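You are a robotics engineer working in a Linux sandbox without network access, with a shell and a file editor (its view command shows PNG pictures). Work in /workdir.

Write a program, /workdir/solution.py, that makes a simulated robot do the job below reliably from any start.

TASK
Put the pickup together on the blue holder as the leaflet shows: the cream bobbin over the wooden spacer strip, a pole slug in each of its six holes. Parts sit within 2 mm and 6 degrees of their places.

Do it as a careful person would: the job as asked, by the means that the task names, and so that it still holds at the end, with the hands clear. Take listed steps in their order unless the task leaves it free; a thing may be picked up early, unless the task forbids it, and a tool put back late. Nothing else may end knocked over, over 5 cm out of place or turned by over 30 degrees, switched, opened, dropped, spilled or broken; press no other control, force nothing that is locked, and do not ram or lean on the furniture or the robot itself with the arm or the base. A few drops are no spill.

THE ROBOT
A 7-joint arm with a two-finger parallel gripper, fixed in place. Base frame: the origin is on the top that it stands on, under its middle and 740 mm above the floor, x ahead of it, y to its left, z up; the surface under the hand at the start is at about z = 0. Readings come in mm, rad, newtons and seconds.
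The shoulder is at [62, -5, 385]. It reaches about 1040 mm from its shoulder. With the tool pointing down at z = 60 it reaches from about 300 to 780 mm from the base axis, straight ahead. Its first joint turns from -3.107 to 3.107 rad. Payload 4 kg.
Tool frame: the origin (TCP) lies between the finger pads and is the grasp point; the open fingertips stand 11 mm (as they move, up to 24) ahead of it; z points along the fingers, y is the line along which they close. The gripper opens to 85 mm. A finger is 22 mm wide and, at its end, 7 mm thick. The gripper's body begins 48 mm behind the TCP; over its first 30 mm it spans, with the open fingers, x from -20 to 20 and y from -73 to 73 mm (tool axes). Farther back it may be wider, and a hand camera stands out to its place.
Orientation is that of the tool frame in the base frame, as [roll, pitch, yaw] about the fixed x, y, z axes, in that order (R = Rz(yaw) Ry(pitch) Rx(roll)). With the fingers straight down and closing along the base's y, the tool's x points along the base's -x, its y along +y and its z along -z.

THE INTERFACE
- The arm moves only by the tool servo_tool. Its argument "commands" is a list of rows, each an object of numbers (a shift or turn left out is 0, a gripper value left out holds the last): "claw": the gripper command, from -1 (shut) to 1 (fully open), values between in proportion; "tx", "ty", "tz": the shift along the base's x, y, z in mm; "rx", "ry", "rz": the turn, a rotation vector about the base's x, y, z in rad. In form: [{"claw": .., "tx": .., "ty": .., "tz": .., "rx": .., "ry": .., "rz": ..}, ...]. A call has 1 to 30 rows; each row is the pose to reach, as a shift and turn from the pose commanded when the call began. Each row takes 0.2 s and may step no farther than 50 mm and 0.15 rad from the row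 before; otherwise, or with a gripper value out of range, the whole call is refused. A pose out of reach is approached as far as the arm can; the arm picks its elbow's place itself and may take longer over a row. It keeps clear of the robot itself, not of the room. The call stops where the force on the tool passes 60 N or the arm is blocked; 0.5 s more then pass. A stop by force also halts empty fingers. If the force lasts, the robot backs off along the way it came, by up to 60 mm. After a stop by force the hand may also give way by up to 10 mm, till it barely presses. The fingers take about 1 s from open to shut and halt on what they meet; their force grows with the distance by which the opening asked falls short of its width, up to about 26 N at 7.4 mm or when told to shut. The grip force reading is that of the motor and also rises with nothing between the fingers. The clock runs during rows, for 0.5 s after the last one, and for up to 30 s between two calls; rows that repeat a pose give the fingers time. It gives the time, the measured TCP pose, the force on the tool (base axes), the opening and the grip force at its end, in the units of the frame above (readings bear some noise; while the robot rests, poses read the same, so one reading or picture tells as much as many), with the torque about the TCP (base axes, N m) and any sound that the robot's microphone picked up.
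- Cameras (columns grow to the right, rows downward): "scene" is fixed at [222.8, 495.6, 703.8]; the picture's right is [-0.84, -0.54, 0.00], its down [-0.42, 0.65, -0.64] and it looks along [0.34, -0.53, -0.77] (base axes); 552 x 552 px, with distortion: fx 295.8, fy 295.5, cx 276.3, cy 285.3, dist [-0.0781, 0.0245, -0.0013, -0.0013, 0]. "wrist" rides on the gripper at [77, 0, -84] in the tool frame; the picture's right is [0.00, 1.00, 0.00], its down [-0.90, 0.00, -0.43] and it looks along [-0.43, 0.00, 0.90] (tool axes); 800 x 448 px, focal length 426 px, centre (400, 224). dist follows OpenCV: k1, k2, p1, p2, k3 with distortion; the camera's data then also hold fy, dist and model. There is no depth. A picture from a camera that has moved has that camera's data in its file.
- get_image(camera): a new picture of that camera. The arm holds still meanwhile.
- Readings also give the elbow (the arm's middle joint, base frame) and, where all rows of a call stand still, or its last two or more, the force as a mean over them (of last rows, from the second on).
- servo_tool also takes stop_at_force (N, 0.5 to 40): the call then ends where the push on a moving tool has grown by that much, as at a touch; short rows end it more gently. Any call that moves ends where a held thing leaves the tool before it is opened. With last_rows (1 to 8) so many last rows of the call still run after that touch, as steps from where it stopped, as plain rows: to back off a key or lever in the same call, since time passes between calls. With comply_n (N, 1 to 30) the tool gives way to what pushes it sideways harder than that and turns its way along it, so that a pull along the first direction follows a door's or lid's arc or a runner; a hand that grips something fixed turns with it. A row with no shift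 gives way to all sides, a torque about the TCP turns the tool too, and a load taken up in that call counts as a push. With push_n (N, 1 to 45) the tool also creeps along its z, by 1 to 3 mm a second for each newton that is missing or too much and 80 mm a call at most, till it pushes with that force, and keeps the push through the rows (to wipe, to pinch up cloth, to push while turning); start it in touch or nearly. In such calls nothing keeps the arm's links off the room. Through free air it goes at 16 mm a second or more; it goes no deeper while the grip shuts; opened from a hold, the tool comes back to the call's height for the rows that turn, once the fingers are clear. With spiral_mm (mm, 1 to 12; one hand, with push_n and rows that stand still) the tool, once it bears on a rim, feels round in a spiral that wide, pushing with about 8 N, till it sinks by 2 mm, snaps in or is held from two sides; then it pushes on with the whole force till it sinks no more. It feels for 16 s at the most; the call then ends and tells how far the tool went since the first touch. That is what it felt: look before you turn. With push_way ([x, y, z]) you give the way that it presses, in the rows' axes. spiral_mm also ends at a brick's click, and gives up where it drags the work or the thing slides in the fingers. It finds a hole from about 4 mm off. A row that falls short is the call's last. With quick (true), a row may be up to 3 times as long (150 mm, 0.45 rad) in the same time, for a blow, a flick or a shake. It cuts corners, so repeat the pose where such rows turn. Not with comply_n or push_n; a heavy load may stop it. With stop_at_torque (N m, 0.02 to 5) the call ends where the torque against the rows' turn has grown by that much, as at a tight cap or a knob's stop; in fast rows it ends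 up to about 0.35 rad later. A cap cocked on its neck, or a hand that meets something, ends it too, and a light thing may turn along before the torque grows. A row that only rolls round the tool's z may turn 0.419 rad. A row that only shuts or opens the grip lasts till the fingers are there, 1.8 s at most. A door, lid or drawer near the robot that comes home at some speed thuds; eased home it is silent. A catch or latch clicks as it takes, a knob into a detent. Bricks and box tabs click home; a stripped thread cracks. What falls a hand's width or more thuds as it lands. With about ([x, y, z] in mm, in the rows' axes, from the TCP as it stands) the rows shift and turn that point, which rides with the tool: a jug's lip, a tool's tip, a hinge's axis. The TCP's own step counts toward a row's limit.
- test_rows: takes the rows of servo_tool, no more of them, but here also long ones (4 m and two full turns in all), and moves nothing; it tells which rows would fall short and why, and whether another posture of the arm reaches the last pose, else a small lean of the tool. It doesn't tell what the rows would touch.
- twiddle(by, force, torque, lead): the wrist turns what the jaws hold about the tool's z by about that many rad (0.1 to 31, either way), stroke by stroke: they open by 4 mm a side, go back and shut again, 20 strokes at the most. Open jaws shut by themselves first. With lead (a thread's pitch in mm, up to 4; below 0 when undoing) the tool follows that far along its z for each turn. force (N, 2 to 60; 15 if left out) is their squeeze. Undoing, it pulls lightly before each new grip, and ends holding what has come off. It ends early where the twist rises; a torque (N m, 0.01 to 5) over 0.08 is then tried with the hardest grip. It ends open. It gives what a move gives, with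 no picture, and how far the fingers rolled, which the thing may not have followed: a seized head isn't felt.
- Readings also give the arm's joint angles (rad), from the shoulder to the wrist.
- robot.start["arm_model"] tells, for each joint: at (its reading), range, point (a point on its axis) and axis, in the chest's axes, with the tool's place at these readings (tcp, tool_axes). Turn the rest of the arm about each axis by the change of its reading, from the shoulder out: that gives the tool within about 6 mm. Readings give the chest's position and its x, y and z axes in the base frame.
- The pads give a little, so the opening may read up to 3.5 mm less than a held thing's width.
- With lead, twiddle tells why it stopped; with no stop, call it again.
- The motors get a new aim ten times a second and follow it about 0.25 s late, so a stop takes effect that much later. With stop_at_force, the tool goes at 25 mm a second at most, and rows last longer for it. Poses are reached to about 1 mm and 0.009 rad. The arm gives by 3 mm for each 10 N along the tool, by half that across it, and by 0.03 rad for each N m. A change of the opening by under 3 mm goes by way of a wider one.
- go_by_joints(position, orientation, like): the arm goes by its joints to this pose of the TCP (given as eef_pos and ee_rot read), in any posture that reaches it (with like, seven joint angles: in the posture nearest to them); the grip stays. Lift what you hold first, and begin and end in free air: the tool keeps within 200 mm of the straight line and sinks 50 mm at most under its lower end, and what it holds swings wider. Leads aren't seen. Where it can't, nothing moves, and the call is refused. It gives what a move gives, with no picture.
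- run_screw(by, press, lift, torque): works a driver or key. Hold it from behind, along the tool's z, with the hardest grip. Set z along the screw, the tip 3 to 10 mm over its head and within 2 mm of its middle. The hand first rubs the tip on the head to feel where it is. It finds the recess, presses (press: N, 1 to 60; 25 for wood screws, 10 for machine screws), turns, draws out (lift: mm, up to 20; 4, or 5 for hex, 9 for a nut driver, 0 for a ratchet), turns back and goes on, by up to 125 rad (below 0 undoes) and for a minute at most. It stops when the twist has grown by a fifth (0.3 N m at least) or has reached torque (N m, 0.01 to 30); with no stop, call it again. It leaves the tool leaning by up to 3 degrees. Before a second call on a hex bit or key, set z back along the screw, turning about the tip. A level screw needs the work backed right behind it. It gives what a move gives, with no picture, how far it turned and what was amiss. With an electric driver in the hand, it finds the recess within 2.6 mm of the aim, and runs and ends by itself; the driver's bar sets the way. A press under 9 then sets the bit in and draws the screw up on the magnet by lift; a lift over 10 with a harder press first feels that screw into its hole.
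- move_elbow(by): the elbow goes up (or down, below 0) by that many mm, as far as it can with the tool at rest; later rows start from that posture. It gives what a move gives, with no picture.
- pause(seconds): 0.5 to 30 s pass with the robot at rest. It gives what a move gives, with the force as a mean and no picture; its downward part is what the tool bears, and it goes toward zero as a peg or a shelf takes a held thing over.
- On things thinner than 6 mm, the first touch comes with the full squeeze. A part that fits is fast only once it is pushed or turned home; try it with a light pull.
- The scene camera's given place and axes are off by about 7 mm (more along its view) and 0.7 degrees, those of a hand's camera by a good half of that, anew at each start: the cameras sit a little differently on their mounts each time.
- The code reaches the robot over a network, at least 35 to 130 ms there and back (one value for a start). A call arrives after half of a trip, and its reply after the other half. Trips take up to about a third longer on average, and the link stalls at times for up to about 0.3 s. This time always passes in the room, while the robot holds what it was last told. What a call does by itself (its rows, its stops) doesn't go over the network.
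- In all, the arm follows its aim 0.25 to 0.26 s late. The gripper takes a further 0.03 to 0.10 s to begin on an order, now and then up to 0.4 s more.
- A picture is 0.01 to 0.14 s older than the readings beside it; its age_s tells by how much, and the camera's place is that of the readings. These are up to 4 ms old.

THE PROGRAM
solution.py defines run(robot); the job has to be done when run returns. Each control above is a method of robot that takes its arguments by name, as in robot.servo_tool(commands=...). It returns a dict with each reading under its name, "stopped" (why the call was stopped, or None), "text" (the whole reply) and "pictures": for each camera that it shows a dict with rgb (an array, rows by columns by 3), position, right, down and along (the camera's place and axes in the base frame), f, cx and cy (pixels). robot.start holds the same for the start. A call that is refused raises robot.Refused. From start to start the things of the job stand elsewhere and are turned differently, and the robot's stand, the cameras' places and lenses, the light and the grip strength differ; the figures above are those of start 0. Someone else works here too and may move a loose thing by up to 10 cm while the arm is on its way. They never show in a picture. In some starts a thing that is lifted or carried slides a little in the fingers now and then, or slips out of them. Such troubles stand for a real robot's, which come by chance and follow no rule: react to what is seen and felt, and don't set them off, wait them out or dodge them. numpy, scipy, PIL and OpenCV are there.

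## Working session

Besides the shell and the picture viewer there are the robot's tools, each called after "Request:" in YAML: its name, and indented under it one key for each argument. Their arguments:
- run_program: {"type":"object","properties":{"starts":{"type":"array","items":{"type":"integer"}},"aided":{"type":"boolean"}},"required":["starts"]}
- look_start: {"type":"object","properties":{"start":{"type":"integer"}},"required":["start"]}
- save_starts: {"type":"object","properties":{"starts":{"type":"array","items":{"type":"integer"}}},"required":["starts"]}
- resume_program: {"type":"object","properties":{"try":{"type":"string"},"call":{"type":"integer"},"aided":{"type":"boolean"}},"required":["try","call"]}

Start 0 reads:
clock: 0.0
eef_pos: [548.0, -85.1, 319.2]
ee_rot: [-3.141, 0.0, 3.141]
wrist_force: [1.0, -0.2, -0.5]
ft_torque: [-0.02, 0.01, 0.0]
width: 85.2
gripper_force: 0.1
joint angles: [0.372, 0.635, 0.937, 1.485, -0.522, 1.285, -2.52]
elbow: [300.1, 86.0, 722.8]
chest position: [-0.0, 0.1, 384.8]
chest axes: [[1.0, 0.0004, 0.0], [-0.0004, 1.0, 0.0], [0.0, 0.0, 1.0]]
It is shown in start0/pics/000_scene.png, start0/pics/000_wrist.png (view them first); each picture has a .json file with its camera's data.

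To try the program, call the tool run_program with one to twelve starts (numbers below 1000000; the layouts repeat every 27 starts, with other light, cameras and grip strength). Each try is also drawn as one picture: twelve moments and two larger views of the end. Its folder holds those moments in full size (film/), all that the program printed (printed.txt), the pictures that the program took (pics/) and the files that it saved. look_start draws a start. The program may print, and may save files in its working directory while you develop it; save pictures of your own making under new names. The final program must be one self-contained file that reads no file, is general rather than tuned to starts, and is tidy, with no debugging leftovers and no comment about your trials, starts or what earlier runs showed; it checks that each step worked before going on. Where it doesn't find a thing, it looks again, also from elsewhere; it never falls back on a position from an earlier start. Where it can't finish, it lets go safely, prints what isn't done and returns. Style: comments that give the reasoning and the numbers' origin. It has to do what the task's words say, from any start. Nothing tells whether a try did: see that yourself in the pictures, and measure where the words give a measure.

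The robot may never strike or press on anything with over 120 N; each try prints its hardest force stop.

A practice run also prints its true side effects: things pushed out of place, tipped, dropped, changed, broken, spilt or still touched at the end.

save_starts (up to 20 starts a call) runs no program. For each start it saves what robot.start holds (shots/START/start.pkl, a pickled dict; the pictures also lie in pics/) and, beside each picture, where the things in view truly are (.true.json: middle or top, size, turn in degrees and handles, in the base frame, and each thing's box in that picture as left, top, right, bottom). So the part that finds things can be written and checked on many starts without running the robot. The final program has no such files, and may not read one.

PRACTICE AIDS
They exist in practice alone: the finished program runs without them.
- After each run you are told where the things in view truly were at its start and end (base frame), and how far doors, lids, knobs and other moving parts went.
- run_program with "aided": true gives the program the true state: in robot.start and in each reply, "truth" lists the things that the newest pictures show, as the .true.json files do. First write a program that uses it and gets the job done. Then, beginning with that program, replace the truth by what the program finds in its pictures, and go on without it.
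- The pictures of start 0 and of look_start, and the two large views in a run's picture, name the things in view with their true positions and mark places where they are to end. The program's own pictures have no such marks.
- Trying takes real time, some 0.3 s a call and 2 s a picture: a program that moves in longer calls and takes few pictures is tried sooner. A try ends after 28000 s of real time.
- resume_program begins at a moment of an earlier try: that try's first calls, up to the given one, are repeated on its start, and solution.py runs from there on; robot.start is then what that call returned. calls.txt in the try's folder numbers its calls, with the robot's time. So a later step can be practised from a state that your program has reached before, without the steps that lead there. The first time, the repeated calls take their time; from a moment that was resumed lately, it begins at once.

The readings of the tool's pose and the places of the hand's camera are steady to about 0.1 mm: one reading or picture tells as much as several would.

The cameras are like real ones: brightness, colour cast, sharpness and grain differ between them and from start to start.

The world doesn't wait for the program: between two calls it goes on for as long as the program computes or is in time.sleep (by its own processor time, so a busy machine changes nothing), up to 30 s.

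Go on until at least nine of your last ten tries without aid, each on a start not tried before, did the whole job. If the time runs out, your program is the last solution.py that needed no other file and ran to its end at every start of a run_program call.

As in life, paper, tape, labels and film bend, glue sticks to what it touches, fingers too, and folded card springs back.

```bash
cd /workdir; ls -laR . | head -50; cat start0/pics/*.json; nproc; free -g; python3 -c "import cv2, numpy, scipy; print(cv2.__version__, numpy.__version__, scipy.__version__)"
```

```text
.:
total 16
drwxr-xr-x  4 agent agent 4096 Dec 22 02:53 .
drwxr-xr-x 22 root  root  4096 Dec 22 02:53 ..
drwxr-xr-x  2 agent agent 4096 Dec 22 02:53 pics
drwxr-xr-x  3 agent agent 4096 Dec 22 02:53 start0

./pics:
total 8
drwxr-xr-x 2 agent agent 4096 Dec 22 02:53 .
drwxr-xr-x 4 agent agent 4096 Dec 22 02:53 ..

./start0:
total 12
drwxr-xr-x 3 agent agent 4096 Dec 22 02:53 .
drwxr-xr-x 4 agent agent 4096 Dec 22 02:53 ..
drwxr-xr-x 2 agent agent 4096 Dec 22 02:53 pics

./start0/pics:
total 924
drwxr-xr-x 2 agent agent   4096 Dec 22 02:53 .
drwxr-xr-x 3 agent agent   4096 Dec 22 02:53 ..
-rw-r--r-- 1 agent agent    276 Jan  1  1970 000_scene.json
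-rw-r--r-- 1 agent agent 408370 Jan  1  1970 000_scene.png
-rw-r--r-- 1 agent agent    192 Jan  1  1970 000_wrist.json
-rw-r--r-- 1 agent agent 516389 Jan  1  1970 000_wrist.png
{"position": [222.8, 495.6, 703.8], "right": [-0.8403, -0.5421, 0.0], "down": [-0.4183, 0.6483, -0.6362], "along": [0.3449, -0.5346, -0.7715], "f": 295.8, "cx": 276.3, "cy": 285.3, "fy": 295.5, "dist": [-0.0781, 0.0245, -0.0013, -0.0013, 0], "model": "radial", "age_s": 0.026}{"position": [471.0, -85.1, 404.3], "right": [-0.0015, 1.0, -0.0004], "down": [0.9027, 0.0016, 0.4303], "along": [0.4303, 0.0003, -0.9027], "f": 426.4, "cx": 400.0, "cy": 224.0, "age_s": 0.03}2
               total        used        free      shared  buff/cache   available
Mem:               3           0           3           0           0           3
Swap:              0           0           0
4.12.0 2.3.5 1.16.1
```

View /workdir/start0/pics/000_scene.png

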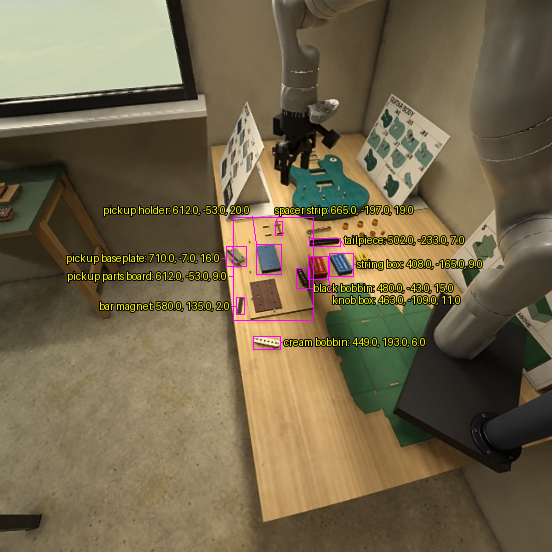

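View /workdir/start0/pics/000_wrist.png

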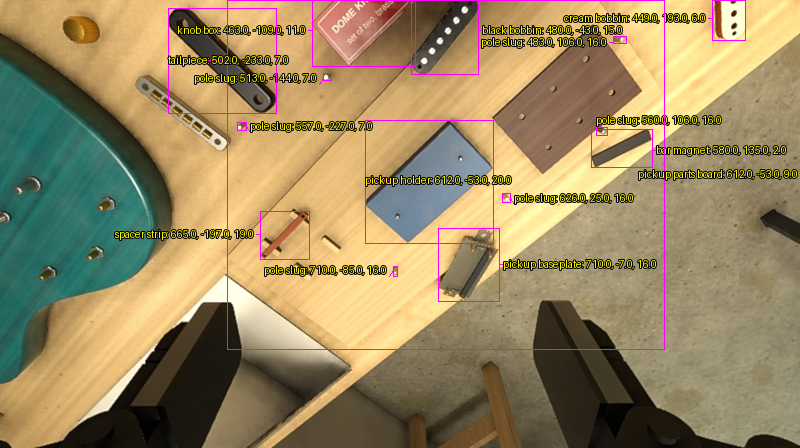

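Request:
save_starts:
  starts: [0,1,2,3,4,5,6,7,8,9,10,11,12,13]

```text
shots/0: start.pkl, pics/000_scene.true.json, pics/000_wrist.true.json
shots/1: start.pkl, pics/000_scene.true.json, pics/000_wrist.true.json
shots/2: start.pkl, pics/000_scene.true.json, pics/000_wrist.true.json
shots/3: start.pkl, pics/000_scene.true.json, pics/000_wrist.true.json
shots/4: start.pkl, pics/000_scene.true.json, pics/000_wrist.true.json
shots/5: start.pkl, pics/000_scene.true.json, pics/000_wrist.true.json
shots/6: start.pkl, pics/000_scene.true.json, pics/000_wrist.true.json
shots/7: start.pkl, pics/000_scene.true.json, pics/000_wrist.true.json
shots/8: start.pkl, pics/000_scene.true.json, pics/000_wrist.true.json
shots/9: start.pkl, pics/000_scene.true.json, pics/000_wrist.true.json
shots/10: start.pkl, pics/000_scene.true.json, pics/000_wrist.true.json
shots/11: start.pkl, pics/000_scene.true.json, pics/000_wrist.true.json
shots/12: start.pkl, pics/000_scene.true.json, pics/000_wrist.true.json
shots/13: start.pkl, pics/000_scene.true.json, pics/000_wrist.true.json
```

Request:
look_start:
  start: 1

```text
clock: 0.0
eef_pos: [469.3, -44.3, 351.8]
ee_rot: [-3.142, 0.0, -3.142]
wrist_force: [-0.5, -0.2, 0.3]
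ft_torque: [0.0, 0.03, 0.0]
width: 85.3
gripper_force: 0.0
joint angles: [0.538, 0.377, 0.901, 1.707, -0.314, 1.211, -2.7]
elbow: [202.4, 74.8, 771.7]
chest position: [-0.1, -0.0, 384.8]
chest axes: [[1.0, 0.0, 0.0], [0.0, 1.0, 0.0], [0.0, 0.0, 1.0]]
pictures: runs/002_start1/pics/000_scene.png, runs/002_start1/pics/000_wrist.png
```

```bash
cd /workdir; ls -R shots/0 runs; cat shots/0/pics/000_wrist.true.json; echo; cat shots/0/pics/000_scene.true.json; python3 -c "
import pickle
d=pickle.load(open('shots/0/start.pkl','rb'))
for k,v in d.items():
    if k=='pictures':
        for c,p in v.items(): print(c,{a:(b if a!='rgb' else b.shape) for a,b in p.items()})
    else: print(k,v)
"
```

```text
runs:
002_start1

runs/002_start1:
pics

runs/002_start1/pics:
000_scene.json
000_scene.png
000_wrist.json
000_wrist.png

shots/0:
pics
start.pkl

shots/0/pics:
000_scene.json
000_scene.png
000_scene.true.json
000_wrist.json
000_wrist.png
000_wrist.true.json
{"time_s": 0.0, "things": [{"name": "pickup baseplate", "centre": [710.0, -7.0, 16.0], "size": [95.0, 38.0, 22.0], "yaw": 159.0, "tilt": 6, "foot_top_z": [0.0, 32.0], "box": [438, 228, 499, 301]}, {"name": "bar magnet", "centre": [580.0, 135.0, 2.0], "size": [56.0, 12.0, 4.0], "yaw": 120.0, "tilt": 0, "foot_top_z": [0.0, 4.0], "box": [591, 129, 652, 167]}, {"name": "spacer strip", "centre": [665.0, -197.0, 19.0], "size": [70.0, 6.0, 4.0], "yaw": 135.0, "tilt": 0, "foot_top_z": [17.0, 21.0], "box": [260, 211, 309, 259]}, {"name": "black bobbin", "centre": [480.0, -43.0, 15.0], "size": [72.0, 18.0, 12.0], "yaw": -39.0, "tilt": 0, "foot_top_z": [9.0, 21.0], "box": [411, 0, 478, 74]}, {"name": "cream bobbin", "centre": [449.0, 193.0, 6.0], "size": [72.0, 18.0, 12.0], "yaw": -160.0, "tilt": 0, "foot_top_z": [0.0, 12.0], "box": [712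, 0, 745, 40]}, {"name": "pole slug", "centre": [513.0, -144.0, 7.0], "size": [5.0, 5.0, 14.0], "yaw": 8.0, "tilt": 0, "foot_top_z": [0.0, 14.0], "box": [323, 73, 331, 80]}, {"name": "pole slug", "centre": [557.0, -227.0, 7.0], "size": [5.0, 5.0, 14.0], "yaw": -1.0, "tilt": 0, "foot_top_z": [0.0, 14.0], "box": [237, 122, 246, 130]}, {"name": "pole slug", "centre": [483.0, 106.0, 16.0], "size": [5.0, 5.0, 14.0], "yaw": 43.0, "tilt": 0, "foot_top_z": [9.0, 23.0], "box": [613, 36, 626, 43]}, {"name": "pole slug", "centre": [560.0, 106.0, 16.0], "size": [5.0, 5.0, 14.0], "yaw": 96.0, "tilt": 0, "foot_top_z": [9.0, 23.0], "box": [596, 127, 607, 135]}, {"name": "pole slug", "centre": [626.0, 25.0, 16.0], "size": [5.0, 5.0, 14.0], "yaw": 41.0, "tilt": 0, "foot_top_z": [9.0, 23.0], "box": [502, 193, 510, 202]}, {"name": "pole slug", "centre": [710.0, -85.0, 16.0], "size": [5.0, 5.0, 14.0], "yaw": -55.0, "tilt": 0, "foot_top_z": [9.0, 23.0], "box": [393, 266, 397, 276]}, {"name": "pickup holder", "centre": [612.0, -53.0, 20.0], "size": [112.0, 60.0, 22.0], "yaw": 135.0, "tilt": 0, "foot_top_z": [9.0, 31.0], "box": [365, 120, 493, 243]}, {"name": "knob box", "centre": [463.0, -109.0, 11.0], "size": [74.0, 44.0, 22.0], "yaw": 131.0, "tilt": 0, "foot_top_z": [0.0, 22.0], "box": [312, 0, 415, 66]}, {"name": "pickup parts board", "centre": [612.0, -53.0, 9.0], "size": [420.0, 180.0, 17.0], "yaw": 135.0, "tilt": 0, "foot_top_z": [0.0, 17.0], "box": [227, 0, 664, 349]}, {"name": "tailpiece", "centre": [502.0, -233.0, 7.0], "size": [22.0, 106.0, 13.0], "yaw": 132.0, "tilt": 0, "foot_top_z": [0.0, 13.0], "box": [168, 8, 276, 113]}, {"name": "string box", "centre": [408.0, -165.0, 9.0], "size": [78.0, 46.0, 18.0], "yaw": 138.0, "tilt": 0, "foot_top_z": [0.0, 18.0]}]}
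{"time_s": 0.0, "things": [{"name": "pickup baseplate", "centre": [710.0, -7.0, 16.0], "size": [95.0, 38.0, 22.0], "yaw": 159.0, "tilt": 6, "foot_top_z": [0.0, 32.0], "box": [226, 246, 246, 266]}, {"name": "bar magnet", "centre": [580.0, 135.0, 2.0], "size": [56.0, 12.0, 4.0], "yaw": 120.0, "tilt": 0, "foot_top_z": [0.0, 4.0], "box": [236, 297, 244, 314]}, {"name": "spacer strip", "centre": [665.0, -197.0, 19.0], "size": [70.0, 6.0, 4.0], "yaw": 135.0, "tilt": 0, "foot_top_z": [17.0, 21.0], "box": [275, 221, 282, 235]}, {"name": "black bobbin", "centre": [480.0, -43.0, 15.0], "size": [72.0, 18.0, 12.0], "yaw": -39.0, "tilt": 0, "foot_top_z": [9.0, 21.0], "box": [296, 268, 309, 288]}, {"name": "cream bobbin", "centre": [449.0, 193.0, 6.0], "size": [72.0, 18.0, 12.0], "yaw": -160.0, "tilt": 0, "foot_top_z": [0.0, 12.0], "box": [253, 336, 280, 349]}, {"name": "pole slug", "centre": [513.0, -144.0, 7.0], "size": [5.0, 5.0, 14.0], "yaw": 8.0, "tilt": 0, "foot_top_z": [0.0, 14.0]}, {"name": "pole slug", "centre": [557.0, -227.0, 7.0], "size": [5.0, 5.0, 14.0], "yaw": -1.0, "tilt": 0, "foot_top_z": [0.0, 14.0]}, {"name": "pole slug", "centre": [483.0, 106.0, 16.0], "size": [5.0, 5.0, 14.0], "yaw": 43.0, "tilt": 0, "foot_top_z": [9.0, 23.0]}, {"name": "pole slug", "centre": [560.0, 106.0, 16.0], "size": [5.0, 5.0, 14.0], "yaw": 96.0, "tilt": 0, "foot_top_z": [9.0, 23.0]}, {"name": "pole slug", "centre": [626.0, 25.0, 16.0], "size": [5.0, 5.0, 14.0], "yaw": 41.0, "tilt": 0, "foot_top_z": [9.0, 23.0]}, {"name": "pole slug", "centre": [710.0, -85.0, 16.0], "size": [5.0, 5.0, 14.0], "yaw": -55.0, "tilt": 0, "foot_top_z": [9.0, 23.0]}, {"name": "pickup holder", "centre": [612.0, -53.0, 20.0], "size": [112.0, 60.0, 22.0], "yaw": 135.0, "tilt": 0, "foot_top_z": [9.0, 31.0], "box": [256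, 244, 281, 274]}, {"name": "knob box", "centre": [463.0, -109.0, 11.0], "size": [74.0, 44.0, 22.0], "yaw": 131.0, "tilt": 0, "foot_top_z": [0.0, 22.0], "box": [308, 256, 328, 279]}, {"name": "pickup parts board", "centre": [612.0, -53.0, 9.0], "size": [420.0, 180.0, 17.0], "yaw": 135.0, "tilt": 0, "foot_top_z": [0.0, 17.0], "box": [233, 217, 313, 320]}, {"name": "tailpiece", "centre": [502.0, -233.0, 7.0], "size": [22.0, 106.0, 13.0], "yaw": 132.0, "tilt": 0, "foot_top_z": [0.0, 13.0], "box": [309, 238, 340, 246]}, {"name": "string box", "centre": [408.0, -165.0, 9.0], "size": [78.0, 46.0, 18.0], "yaw": 138.0, "tilt": 0, "foot_top_z": [0.0, 18.0], "box": [329, 253, 353, 276]}]}stopped None
text clock: 0.0
eef_pos: [548.0, -85.1, 319.2]
ee_rot: [-3.141, 0.0, 3.141]
wrist_force: [1.0, -0.2, -0.5]
ft_torque: [-0.02, 0.01, 0.0]
width: 85.2
gripper_force: 0.1
joint angles: [0.372, 0.635, 0.937, 1.485, -0.522, 1.285, -2.52]
elbow: [300.1, 86.0, 722.8]
chest position: [-0.0, 0.1, 384.8]
chest axes: [[1.0, 0.0004, 0.0], [-0.0004, 1.0, 0.0], [0.0, 0.0, 1.0]]
clock 0.0
eef_pos [548.0, -85.1, 319.2]
ee_rot [-3.141, 0.0, 3.141]
wrist_force [1.0, -0.2, -0.5]
ft_torque [-0.02, 0.01, 0.0]
width 85.2
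gripper_force 0.1
joint angles [0.372, 0.635, 0.937, 1.485, -0.522, 1.285, -2.52]
elbow [300.1, 86.0, 722.8]
chest position [-0.0, 0.1, 384.8]
chest axes [[1.0, 0.0004, 0.0], [-0.0004, 1.0, 0.0], [0.0, 0.0, 1.0]]
scene {'position': array([222.8, 495.6, 703.8]), 'right': array([-0.8403, -0.5421,  0.    ]), 'down': array([-0.4183,  0.6483, -0.6362]), 'along': array([ 0.3449, -0.5346, -0.7715]), 'f': 295.8, 'cx': 276.3, 'cy': 285.3, 'fy': 295.5, 'dist': array([-0.0781,  0.0245, -0.0013, -0.0013,  0.    ]), 'model': 'radial', 'age_s': 0.026, 'rgb': (552, 552, 3)}
wrist {'position': array([471. , -85.1, 404.3]), 'right': array([-1.5e-03,  1.0e+00, -4.0e-04]), 'down': array([0.9027, 0.0016, 0.4303]), 'along': array([ 4.303e-01,  3.000e-04, -9.027e-01]), 'f': 426.4, 'cx': 400.0, 'cy': 224.0, 'age_s': 0.03, 'rgb': (448, 800, 3)}
arm_model {'at': [0.37158, 0.63617, 0.93742, 1.48545, -0.52255, 1.28474, -2.52095], 'range': [[-3.05433, 3.05433], [-2.19911, 2.19911], [-3.05433, 3.05433], [0.03491, 2.53073], [-3.05433, 3.05433], [-2.04204, 2.04204], [-3.05433, 3.05433]], 'point': [[60.0, 0.0, -128.3], [62.0, -5.0, 0.0], [180.7, 34.4, 169.3], [299.7, 84.8, 335.4], [464.9, -26.4, 273.6], [547.7, -85.3, 243.8], [547.8, -85.2, 76.3]], 'axis': [[0.0, 0.0, 1.0], [-0.363, 0.9318, 0.0], [-0.5536, -0.2157, -0.8044], [0.3892, 0.7869, -0.4789], [-0.7808, 0.5577, 0.2818], [0.5812, 0.8137, 0.0001], [-0.0003, 0.0001, 1.0]], 'slides': [False, False, False, False, False, False, False], 'tcp': [547.9, -85.2, -65.7], 'tool_axes': [[-1.0, -0.0004, -0.0003], [-0.0004, 1.0, -0.0001], [0.0003, -0.0001, -1.0]]}
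```

View /workdir/runs/002_start1/pics/000_scene.png

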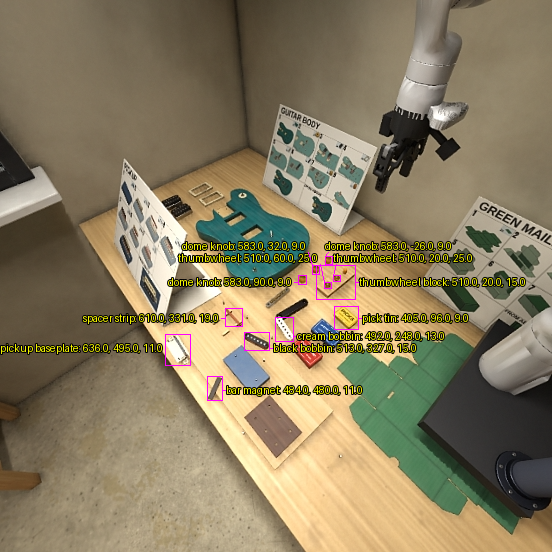

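View /workdir/runs/002_start1/pics/000_wrist.png

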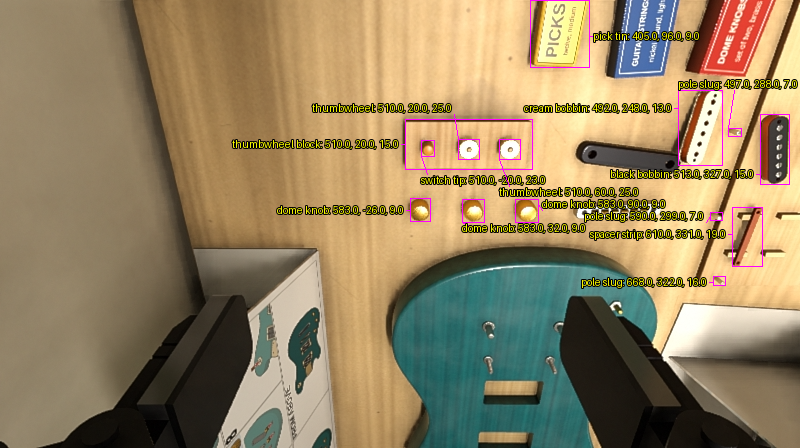

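Request:
save_starts:
  starts: [14,15,16,17,18,19,20,21,22,23,24,25,26]

```text
shots/14: start.pkl, pics/000_scene.true.json, pics/000_wrist.true.json
shots/15: start.pkl, pics/000_scene.true.json, pics/000_wrist.true.json
shots/16: start.pkl, pics/000_scene.true.json, pics/000_wrist.true.json
shots/17: start.pkl, pics/000_scene.true.json, pics/000_wrist.true.json
shots/18: start.pkl, pics/000_scene.true.json, pics/000_wrist.true.json
shots/19: start.pkl, pics/000_scene.true.json, pics/000_wrist.true.json
shots/20: start.pkl, pics/000_scene.true.json, pics/000_wrist.true.json
shots/21: start.pkl, pics/000_scene.true.json, pics/000_wrist.true.json
shots/22: start.pkl, pics/000_scene.true.json, pics/000_wrist.true.json
shots/23: start.pkl, pics/000_scene.true.json, pics/000_wrist.true.json
shots/24: start.pkl, pics/000_scene.true.json, pics/000_wrist.true.json
shots/25: start.pkl, pics/000_scene.true.json, pics/000_wrist.true.json
shots/26: start.pkl, pics/000_scene.true.json, pics/000_wrist.true.json
```

```bash
cd /workdir; mkdir -p tools; cat > tools/montage.py <<'E'
import sys, cv2, numpy as np
def montage(files,out,cols,scale=1.0):
    ims=[cv2.imread(f) for f in files]
    ims=[cv2.resize(i,None,fx=scale,fy=scale,interpolation=cv2.INTER_AREA if scale<1 else cv2.INTER_CUBIC) for i in ims]
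    h=max(i.shape[0] for i in ims); w=max(i.shape[1] for i in ims)
    rows=(len(ims)+cols-1)//cols
    M=np.zeros((rows*h,cols*w,3),np.uint8)
    for k,i in enumerate(ims):
        r,c=divmod(k,cols); M[r*h:r*h+i.shape[0],c*w:c*w+i.shape[1]]=i
        cv2.putText(M,files[k][-32:],(c*w+3,r*h+12),0,0.4,(0,255,255),1)
    cv2.imwrite(out,M)
if __name__=='__main__':
    montage(sys.argv[4:],sys.argv[1],int(sys.argv[2]),float(sys.argv[3]))
E
python3 tools/montage.py /tmp/m1.png 4 0.85 $(for i in 0 1 2 3 4 5 6 7 8 9 10 11; do echo shots/$i/pics/000_scene.png; done)
python3 - <<'E'
import json,pickle,os
for s in range(27):
    if not os.path.exists(f'shots/{s}'): continue
    d=pickle.load(open(f'shots/{s}/start.pkl','rb'))
    T={}
    for c in ('scene','wrist'):
        for t in json.load(open(f'shots/{s}/pics/000_{c}.true.json'))['things']:
            T[(t['name'],tuple(t['centre']))]=t
    print('==',s,d['eef_pos'],d['ee_rot'],'cam',d['pictures']['scene']['position'],d['pictures']['scene']['f'],d['pictures']['scene']['rgb'].shape,d['pictures']['wrist']['f'],d['pictures']['wrist']['rgb'].shape)
    for t in T.values():
        if any(k in t['name'] for k in ('pickup','bobbin','magnet','spacer')): print('   ',t['name'],t['centre'],t['yaw'],t['tilt'],t['foot_top_z'])
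    print('    slugs',[(t['centre'],t['tilt']) for t in T.values() if 'slug' in t['name']])
E
```

```text
== 0 [548.0, -85.1, 319.2] [-3.141, 0.0, 3.141] cam [222.8 495.6 703.8] 295.8 (552, 552, 3) 426.4 (448, 800, 3)
    pickup baseplate [710.0, -7.0, 16.0] 159.0 6 [0.0, 32.0]
    bar magnet [580.0, 135.0, 2.0] 120.0 0 [0.0, 4.0]
    spacer strip [665.0, -197.0, 19.0] 135.0 0 [17.0, 21.0]
    black bobbin [480.0, -43.0, 15.0] -39.0 0 [9.0, 21.0]
    cream bobbin [449.0, 193.0, 6.0] -160.0 0 [0.0, 12.0]
    pickup holder [612.0, -53.0, 20.0] 135.0 0 [9.0, 31.0]
    pickup parts board [612.0, -53.0, 9.0] 135.0 0 [0.0, 17.0]
    slugs [([513.0, -144.0, 7.0], 0), ([557.0, -227.0, 7.0], 0), ([483.0, 106.0, 16.0], 0), ([560.0, 106.0, 16.0], 0), ([626.0, 25.0, 16.0], 0), ([710.0, -85.0, 16.0], 0)]
== 1 [469.3, -44.3, 351.8] [-3.142, 0.0, -3.142] cam [223.7 496.8 703.5] 289.2 (552, 552, 3) 426.4 (448, 800, 3)
    pickup baseplate [636.0, 495.0, 11.0] -3.0 3 [-1.0, 23.0]
    bar magnet [484.0, 480.0, 11.0] -60.0 0 [9.0, 13.0]
    spacer strip [610.0, 331.0, 19.0] 180.0 0 [17.0, 21.0]
    black bobbin [513.0, 327.0, 15.0] -160.0 0 [9.0, 21.0]
    cream bobbin [492.0, 248.0, 13.0] 172.0 12 [-1.0, 26.0]
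    slugs [([668.0, 322.0, 16.0], 0), ([497.0, 288.0, 7.0], 0), ([590.0, 299.0, 7.0], 0)]
== 2 [503.0, 169.5, 269.9] [3.141, 0.0, 3.141] cam [224.3 498.1 543.3] 231.5 (552, 552, 3) 426.4 (448, 800, 3)
    pickup baseplate [610.0, 440.0, 20.0] -180.0 0 [9.0, 31.0]
    bar magnet [491.0, 480.0, 11.0] -35.0 0 [9.0, 13.0]
    spacer strip [610.0, 331.0, 19.0] -180.0 0 [17.0, 21.0]
    black bobbin [186.0, 389.0, 6.0] 147.0 0 [0.0, 12.0]
    cream bobbin [412.0, 478.0, 15.0] -28.0 0 [9.0, 21.0]
    slugs [([549.0, 483.0, 16.0], 0)]
== 3 [482.3, 1.3, 313.6] [3.141, 0.0, -3.141] cam [ 54.3 646.2 704.2] 266.6 (552, 552, 3) 426.4 (448, 800, 3)
    pickup baseplate [636.0, 444.0, 20.0] -76.0 0 [9.0, 31.0]
    bar magnet [618.0, 240.0, 2.0] 9.0 0 [0.0, 4.0]
    spacer strip [660.0, 331.0, 19.0] -180.0 0 [17.0, 21.0]
    black bobbin [342.0, 318.0, 15.0] 35.0 0 [9.0, 21.0]
    cream bobbin [601.0, 283.0, 6.0] -175.0 0 [0.0, 12.0]
    slugs [([500.0, 300.0, 7.0], 0), ([581.0, 339.0, 16.0], 0)]
== 4 [383.6, 385.5, 315.6] [3.14, 0.0, -3.141] cam [ 399.  -493.   545.9] 248.4 (552, 552, 3) 426.4 (448, 800, 3)
    pickup baseplate [484.0, -71.0, 11.0] 140.0 3 [-1.0, 23.0]
    bar magnet [579.0, -61.0, 16.0] -34.0 10 [9.0, 23.0]
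    spacer strip [524.0, -56.0, 19.0] 135.0 0 [17.0, 21.0]
    black bobbin [203.0, 111.0, 8.0] -132.0 3 [0.0, 16.0]
    cream bobbin [619.0, -11.0, 15.0] -152.0 0 [9.0, 21.0]
    pickup holder [470.0, 89.0, 20.0] 135.0 0 [9.0, 31.0]
    pickup parts board [470.0, 89.0, 9.0] 135.0 0 [0.0, 17.0]
    slugs [([327.0, 326.0, 7.0], 0), ([619.0, 97.0, 7.0], 0), ([332.0, 90.0, 2.0], 90), ([577.0, 26.0, 16.0], 0), ([506.0, 162.0, 16.0], 0), ([475.0, 247.0, 7.0], 0)]
== 5 [375.4, 292.0, 301.8] [3.142, 0.0, -3.142] cam [ 56.  648.  544.8] 246.4 (552, 552, 3) 426.4 (448, 800, 3)
    pickup baseplate [503.0, 480.0, 20.0] 16.0 0 [9.0, 31.0]
    bar magnet [666.0, 386.0, 11.0] -174.0 0 [9.0, 13.0]
    spacer strip [610.0, 331.0, 19.0] -180.0 0 [17.0, 21.0]
    black bobbin [262.0, 308.0, 15.0] 5.0 0 [9.0, 21.0]
    cream bobbin [554.0, 260.0, 6.0] 155.0 0 [0.0, 12.0]
    pickup holder [470.0, 395.0, 20.0] -180.0 0 [9.0, 31.0]
    pickup parts board [470.0, 395.0, 9.0] -180.0 0 [0.0, 17.0]
    slugs [([433.0, 477.0, 16.0], 0), ([692.0, 305.0, 7.0], 0)]
== 6 [170.4, 451.2, 305.6] [3.141, 0.0, -3.141] cam [399.  499.2 702. ] 291.5 (552, 552, 3) 426.4 (448, 800, 3)
    pickup baseplate [636.0, 464.0, 20.0] -19.0 0 [9.0, 31.0]
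    bar magnet [660.0, 342.0, 11.0] 84.0 0 [9.0, 13.0]
    spacer strip [610.0, 331.0, 19.0] -180.0 0 [17.0, 21.0]
    black bobbin [198.0, 425.0, 6.0] -80.0 0 [0.0, 12.0]
    cream bobbin [541.0, 249.0, 6.0] -23.0 0 [0.0, 12.0]
    slugs [([549.0, 455.0, 16.0], 0), ([521.0, 480.0, 16.0], 0), ([512.0, 443.0, 16.0], 0), ([400.0, 346.0, 16.0], 0), ([504.0, 296.0, 7.0], 0), ([317.0, 338.0, 16.0], 0)]
== 7 [488.1, 198.2, 290.4] [-3.142, 0.0, 3.141] cam [224.9 647.  544.2] 234.4 (552, 552, 3) 426.4 (448, 800, 3)
    pickup baseplate [568.0, 406.0, 20.0] 88.0 0 [9.0, 31.0]
    bar magnet [491.0, 502.0, 8.0] 121.0 12 [0.0, 15.0]
    spacer strip [610.0, 331.0, 19.0] 180.0 0 [17.0, 21.0]
    black bobbin [520.0, 230.0, 6.0] 135.0 0 [0.0, 12.0]
    cream bobbin [332.0, 512.0, 6.0] -9.0 0 [0.0, 12.0]
    slugs [([534.0, 342.0, 16.0], 0), ([481.0, 349.0, 16.0], 0), ([452.0, 316.0, 16.0], 0)]
== 8 [355.4, 359.6, 288.1] [3.141, 0.0, -3.141] cam [ 52.2 647.1 702.7] 234.2 (552, 552, 3) 426.4 (448, 800, 3)
    pickup baseplate [630.0, 507.0, 13.0] 169.0 34 [-7.0, 32.0]
    bar magnet [420.0, 464.0, 11.0] -159.0 0 [9.0, 13.0]
    spacer strip [610.0, 331.0, 19.0] 180.0 0 [17.0, 21.0]
    black bobbin [357.0, 323.0, 15.0] -146.0 0 [9.0, 21.0]
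    cream bobbin [263.0, 495.0, 10.0] 17.0 34 [0.0, 20.0]
    pickup holder [470.0, 395.0, 20.0] 180.0 0 [9.0, 31.0]
    pickup parts board [470.0, 395.0, 9.0] 180.0 0 [0.0, 17.0]
    slugs [([554.0, 316.0, 16.0], 0), ([500.0, 476.0, 16.0], 0), ([392.0, 386.0, 16.0], 0), ([376.0, 507.0, 7.0], 0)]
== 9 [382.5, -296.5, 318.1] [-3.141, 0.0, -3.141] cam [221.6 494.4 704.2] 317.1 (552, 552, 3) 426.4 (448, 800, 3)
    pickup baseplate [743.0, -120.0, 20.0] 135.0 0 [9.0, 31.0]
    bar magnet [723.0, -213.0, 14.0] 115.0 10 [7.0, 21.0]
    spacer strip [665.0, -197.0, 19.0] 135.0 0 [17.0, 21.0]
    black bobbin [584.0, -203.0, 6.0] -43.0 0 [0.0, 12.0]
    cream bobbin [513.0, 2.0, 15.0] 178.0 0 [9.0, 21.0]
    slugs [([518.0, -164.0, 7.0], 0), ([403.0, -11.0, 7.0], 0), ([764.0, -87.0, 16.0], 0)]
== 10 [483.5, 247.5, 356.8] [3.139, 0.0, 3.141] cam [ 55.  645.6 545.2] 296.6 (552, 552, 3) 426.4 (448, 800, 3)
    pickup baseplate [654.0, 455.0, 20.0] 158.0 0 [9.0, 31.0]
    bar magnet [396.0, 363.0, 11.0] 4.0 0 [9.0, 13.0]
    spacer strip [660.0, 331.0, 19.0] -180.0 0 [17.0, 21.0]
    black bobbin [450.0, 479.0, 15.0] -72.0 0 [9.0, 21.0]
    cream bobbin [254.0, 432.0, 6.0] -84.0 0 [0.0, 12.0]
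    pickup holder [520.0, 395.0, 20.0] -180.0 0 [9.0, 31.0]
    pickup parts board [520.0, 395.0, 9.0] -180.0 0 [0.0, 17.0]
    slugs [([663.0, 253.0, 7.0], 0), ([643.0, 403.0, 16.0], 0), ([564.0, 472.0, 16.0], 0), ([638.0, 312.0, 16.0], 0), ([425.0, 337.0, 16.0], 0)]
== 11 [543.6, 3.7, 265.6] [3.141, 0.002, 3.142] cam [ 54.8 498.9 703.5] 277.8 (552, 552, 3) 426.4 (448, 800, 3)
    pickup baseplate [617.0, 403.0, 20.0] -89.0 0 [9.0, 31.0]
    bar magnet [306.0, 267.0, 2.0] 96.0 0 [0.0, 4.0]
    spacer strip [610.0, 331.0, 19.0] 180.0 0 [17.0, 21.0]
    black bobbin [188.0, 456.0, 6.0] -140.0 0 [0.0, 12.0]
    cream bobbin [477.0, 467.0, 15.0] 36.0 0 [9.0, 21.0]
    slugs [([603.0, 256.0, 7.0], 0), ([470.0, 247.0, 7.0], 0)]
== 12 [163.1, 395.9, 271.4] [3.141, 0.0, -3.141] cam [399.1 497.7 702.2] 294.2 (552, 552, 3) 426.4 (448, 800, 3)
    pickup baseplate [583.0, 477.0, 16.0] -69.0 6 [0.0, 32.0]
    bar magnet [311.0, 262.0, 2.0] 55.0 0 [0.0, 4.0]
    spacer strip [610.0, 331.0, 19.0] 180.0 0 [17.0, 21.0]
    black bobbin [180.0, 350.0, 6.0] 180.0 0 [0.0, 12.0]
    cream bobbin [470.0, 331.0, 15.0] 180.0 0 [9.0, 21.0]
    slugs [([352.0, 479.0, 16.0], 0), ([452.0, 500.0, 2.0], 90), ([314.0, 345.0, 16.0], 0), ([460.0, 295.0, 7.0], 0), ([420.0, 509.0, 7.0], 0)]
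== 13 [328.3, 270.6, 355.7] [-3.141, 0.0, 3.141] cam [ 55.6 497.  544.8] 313.5 (552, 552, 3) 426.4 (448, 800, 3)
    pickup baseplate [609.0, 480.0, 16.0] 72.0 6 [0.0, 32.0]
    bar magnet [550.0, 233.0, 2.0] -102.0 0 [0.0, 4.0]
    spacer strip [610.0, 331.0, 19.0] 180.0 0 [17.0, 21.0]
    black bobbin [409.0, 488.0, 14.0] -106.0 14 [0.0, 29.0]
    cream bobbin [583.0, 401.0, 15.0] 4.0 0 [9.0, 21.0]
    slugs [([330.0, 384.0, 16.0], 0), ([456.0, 473.0, 16.0], 0), ([645.0, 280.0, 7.0], 0), ([336.0, 508.0, 7.0], 0), ([362.0, 316.0, 16.0], 0)]
== 14 [525.6, 114.6, 265.0] [-3.142, 0.0, 3.141] cam [ 56.4 645.1 548.7] 231.4 (552, 552, 3) 426.4 (448, 800, 3)
    pickup baseplate [736.0, -186.0, 17.0] -42.0 8 [0.0, 35.0]
    bar magnet [574.0, -211.0, 2.0] -84.0 0 [0.0, 4.0]
    spacer strip [665.0, -197.0, 19.0] 135.0 0 [17.0, 21.0]
    black bobbin [373.0, 125.0, 6.0] 129.0 0 [0.0, 12.0]
    cream bobbin [400.0, -39.0, 6.0] 119.0 0 [0.0, 12.0]
    pickup holder [612.0, -53.0, 20.0] 135.0 0 [9.0, 31.0]
    pickup parts board [612.0, -53.0, 9.0] 135.0 0 [0.0, 17.0]
    slugs [([451.0, 170.0, 7.0], 0), ([445.0, -30.0, 7.0], 0), ([464.0, 187.0, 7.0], 0), ([658.0, 13.0, 16.0], 0)]
== 15 [27.7, 421.8, 326.8] [3.141, 0.0, 3.142] cam [219.3 497.6 702.3] 256.3 (552, 552, 3) 426.4 (448, 800, 3)
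    pickup baseplate [593.0, 418.0, 20.0] -126.0 0 [9.0, 31.0]
    bar magnet [519.0, 490.0, 6.0] -2.0 60 [0.0, 12.0]
    spacer strip [610.0, 331.0, 19.0] 180.0 0 [17.0, 21.0]
    black bobbin [309.0, 313.0, 15.0] -160.0 0 [9.0, 21.0]
    cream bobbin [506.0, 300.0, 14.0] -35.0 18 [-1.0, 28.0]
    slugs [([189.0, 409.0, 7.0], 0), ([272.0, 430.0, 16.0], 0), ([416.0, 292.0, 7.0], 0), ([243.0, 519.0, 7.0], 0)]
== 16 [511.4, 46.6, 275.4] [-3.141, 0.0, -3.141] cam [ 55.  499.6 703.6] 244.9 (552, 552, 3) 426.4 (448, 800, 3)
    pickup baseplate [565.0, 498.0, 11.0] -180.0 3 [-1.0, 23.0]
    bar magnet [512.0, 248.0, 2.0] -75.0 0 [0.0, 4.0]
    spacer strip [660.0, 331.0, 19.0] -180.0 0 [17.0, 21.0]
    black bobbin [658.0, 442.0, 15.0] 168.0 0 [9.0, 21.0]
    cream bobbin [358.0, 491.0, 13.0] -162.0 24 [-1.0, 27.0]
    slugs [([614.0, 307.0, 16.0], 0), ([566.0, 265.0, 7.0], 0)]
== 17 [537.1, 114.1, 271.3] [3.141, 0.0, 3.141] cam [ 55.1 646.3 544.9] 266.8 (552, 552, 3) 426.4 (448, 800, 3)
    pickup baseplate [618.0, -202.0, 11.0] 132.0 3 [-1.0, 23.0]
    bar magnet [745.0, -52.0, 10.0] -171.0 17 [0.0, 19.0]
    spacer strip [665.0, -197.0, 19.0] 135.0 0 [17.0, 21.0]
    black bobbin [530.0, -85.0, 15.0] 142.0 0 [9.0, 21.0]
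    cream bobbin [395.0, 38.0, 11.0] 48.0 41 [0.0, 21.0]
    pickup holder [612.0, -53.0, 20.0] 135.0 0 [9.0, 31.0]
    pickup parts board [612.0, -53.0, 9.0] 135.0 0 [0.0, 17.0]
    slugs [([672.0, 34.0, 7.0], 0), ([480.0, -181.0, 7.0], 0), ([543.0, -161.0, 7.0], 0), ([590.0, 115.0, 7.0], 0), ([560.0, 143.0, 7.0], 0)]
== 18 [421.8, -323.1, 270.8] [3.141, 0.0, 3.141] cam [224.6 644.5 706. ] 291.7 (552, 552, 3) 426.4 (448, 800, 3)
    pickup baseplate [706.0, -32.0, 20.0] -32.0 0 [9.0, 31.0]
    bar magnet [627.0, 53.0, 11.0] 49.0 0 [9.0, 13.0]
    spacer strip [665.0, -197.0, 19.0] 135.0 0 [17.0, 21.0]
    black bobbin [407.0, 158.0, 6.0] 175.0 0 [0.0, 12.0]
    cream bobbin [581.0, -162.0, 13.0] -98.0 14 [-1.0, 27.0]
    slugs [([515.0, -17.0, 16.0], 0), ([423.0, -55.0, 7.0], 0), ([521.0, 7.0, 16.0], 0)]
== 19 [483.9, 247.9, 309.4] [-3.141, 0.0, 3.141] cam [223.8 645.8 544.2] 281.7 (552, 552, 3) 426.4 (448, 800, 3)
    pickup baseplate [625.0, 413.0, 20.0] -35.0 0 [9.0, 31.0]
    bar magnet [671.0, 302.0, 10.0] 109.0 17 [0.0, 20.0]
    spacer strip [610.0, 331.0, 19.0] -180.0 0 [17.0, 21.0]
    black bobbin [290.0, 268.0, 6.0] 166.0 0 [0.0, 12.0]
    cream bobbin [493.0, 211.0, 9.0] 77.0 90 [0.0, 18.0]
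    pickup holder [470.0, 395.0, 20.0] -180.0 0 [9.0, 31.0]
    pickup parts board [470.0, 395.0, 9.0] -180.0 0 [0.0, 17.0]
    slugs [([662.0, 475.0, 16.0], 0), ([534.0, 521.0, 7.0], 0), ([462.0, 220.0, 7.0], 0)]
== 20 [64.9, 414.5, 352.4] [3.141, 0.0, 3.141] cam [220.4 496.  703. ] 253.1 (552, 552, 3) 426.4 (448, 800, 3)
    pickup baseplate [649.0, 482.0, 16.0] -42.0 6 [0.0, 32.0]
    bar magnet [648.0, 287.0, 2.0] 17.0 0 [0.0, 4.0]
    spacer strip [610.0, 331.0, 19.0] 180.0 0 [17.0, 21.0]
    black bobbin [184.0, 447.0, 6.0] 59.0 0 [0.0, 12.0]
    cream bobbin [518.0, 269.0, 6.0] 42.0 0 [0.0, 12.0]
    slugs [([231.0, 483.0, 7.0], 0), ([428.0, 470.0, 16.0], 0), ([379.0, 316.0, 16.0], 0), ([341.0, 249.0, 7.0], 0)]
== 21 [549.4, 48.2, 250.0] [-3.142, 0.001, -3.142] cam [ 53.7 635.5 698.7] 288.5 (552, 552, 3) 426.4 (448, 800, 3)
    pickup baseplate [748.0, -137.0, 20.0] 50.0 0 [9.0, 31.0]
    bar magnet [535.0, -153.0, 2.0] -104.0 0 [0.0, 4.0]
    spacer strip [665.0, -197.0, 19.0] 135.0 0 [17.0, 21.0]
    black bobbin [495.0, -32.0, 15.0] -66.0 0 [9.0, 21.0]
    cream bobbin [646.0, 8.0, 15.0] -37.0 0 [9.0, 21.0]
    pickup holder [612.0, -53.0, 20.0] 135.0 0 [9.0, 31.0]
    pickup parts board [612.0, -53.0, 9.0] 135.0 0 [0.0, 17.0]
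    slugs [([684.0, -29.0, 16.0], 0), ([483.0, 125.0, 2.0], 90), ([497.0, 196.0, 7.0], 0), ([536.0, -79.0, 16.0], 0)]
== 22 [385.1, 383.8, 328.5] [3.14, 0.0, -3.141] cam [399.1 647.4 702.4] 275.0 (552, 552, 3) 426.4 (448, 800, 3)
    pickup baseplate [606.0, 453.0, 20.0] -124.0 0 [9.0, 31.0]
    bar magnet [699.0, 308.0, 2.0] -101.0 180 [0.0, 4.0]
    spacer strip [610.0, 331.0, 19.0] 180.0 0 [17.0, 21.0]
    black bobbin [301.0, 291.0, 12.0] -105.0 11 [0.0, 25.0]
    cream bobbin [490.0, 309.0, 15.0] 179.0 0 [9.0, 21.0]
    pickup holder [470.0, 395.0, 20.0] 180.0 0 [9.0, 31.0]
    pickup parts board [470.0, 395.0, 9.0] 180.0 0 [0.0, 17.0]
    slugs [([602.0, 279.0, 7.0], 0), ([381.0, 506.0, 7.0], 0), ([539.0, 266.0, 7.0], 0), ([470.0, 260.0, 7.0], 0), ([537.0, 476.0, 16.0], 0)]
== 23 [431.4, -286.5, 314.9] [-3.141, 0.0, 3.141] cam [ 55.4 495.9 545.5] 265.6 (552, 552, 3) 426.4 (448, 800, 3)
    pickup baseplate [765.0, -87.0, 16.0] -175.0 6 [0.0, 32.0]
    bar magnet [590.0, -209.0, 2.0] -33.0 0 [0.0, 4.0]
    spacer strip [665.0, -197.0, 19.0] 135.0 0 [17.0, 21.0]
    black bobbin [446.0, 21.0, 15.0] 78.0 0 [9.0, 21.0]
    cream bobbin [382.0, 138.0, 6.0] -84.0 0 [0.0, 12.0]
    slugs [([702.0, 35.0, 7.0], 0), ([681.0, 23.0, 7.0], 0), ([632.0, 74.0, 2.0], 90), ([702.0, -278.0, 7.0], 0), ([654.0, 43.0, 7.0], 0), ([704.0, -35.0, 16.0], 0)]
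== 24 [62.9, 461.7, 260.0] [3.141, 0.0, -3.141] cam [398.4 500.1 702.1] 242.2 (552, 552, 3) 426.4 (448, 800, 3)
    pickup baseplate [570.0, 235.0, 16.0] 140.0 0 [5.0, 27.0]
    bar magnet [621.0, 398.0, 11.0] -84.0 0 [9.0, 13.0]
    spacer strip [660.0, 331.0, 19.0] -180.0 0 [17.0, 21.0]
    black bobbin [546.0, 472.0, 15.0] 156.0 0 [9.0, 21.0]
    cream bobbin [350.0, 267.0, 6.0] 31.0 0 [0.0, 12.0]
    slugs [([413.0, 510.0, 7.0], 0), ([251.0, 440.0, 7.0], 0), ([405.0, 353.0, 16.0], 0)]
== 25 [265.0, 350.5, 301.4] [3.141, 0.0, 3.141] cam [399.7 648.6 702. ] 223.1 (552, 552, 3) 426.4 (448, 800, 3)
    pickup baseplate [628.0, 459.0, 20.0] -29.0 0 [9.0, 31.0]
    bar magnet [491.0, 469.0, 11.0] 82.0 0 [9.0, 13.0]
    spacer strip [610.0, 331.0, 19.0] -180.0 0 [17.0, 21.0]
    black bobbin [490.0, 316.0, 15.0] -93.0 0 [9.0, 21.0]
    cream bobbin [589.0, 256.0, 12.0] -118.0 11 [-1.0, 25.0]
    slugs [([265.0, 309.0, 16.0], 0), ([589.0, 394.0, 16.0], 0), ([387.0, 499.0, 7.0], 0), ([547.0, 267.0, 7.0], 0), ([454.0, 462.0, 16.0], 0), ([370.0, 350.0, 16.0], 0)]
== 26 [537.0, -84.4, 304.5] [-3.142, 0.0, -3.142] cam [404.1 494.8 545.2] 317.4 (552, 552, 3) 426.4 (448, 800, 3)
    pickup baseplate [742.0, -120.0, 20.0] 135.0 0 [9.0, 31.0]
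    bar magnet [589.0, 94.0, 11.0] -62.0 0 [9.0, 13.0]
    spacer strip [665.0, -197.0, 19.0] 135.0 0 [17.0, 21.0]
    black bobbin [576.0, -224.0, 6.0] -151.0 0 [0.0, 12.0]
    cream bobbin [465.0, 153.0, 6.0] 65.0 0 [0.0, 12.0]
    pickup holder [612.0, -53.0, 20.0] 135.0 0 [9.0, 31.0]
    pickup parts board [612.0, -53.0, 9.0] 135.0 0 [0.0, 17.0]
    slugs [([552.0, 168.0, 7.0], 0), ([603.0, -162.0, 16.0], 0), ([813.0, -90.0, 7.0], 0), ([770.0, -73.0, 2.0], 90)]
```

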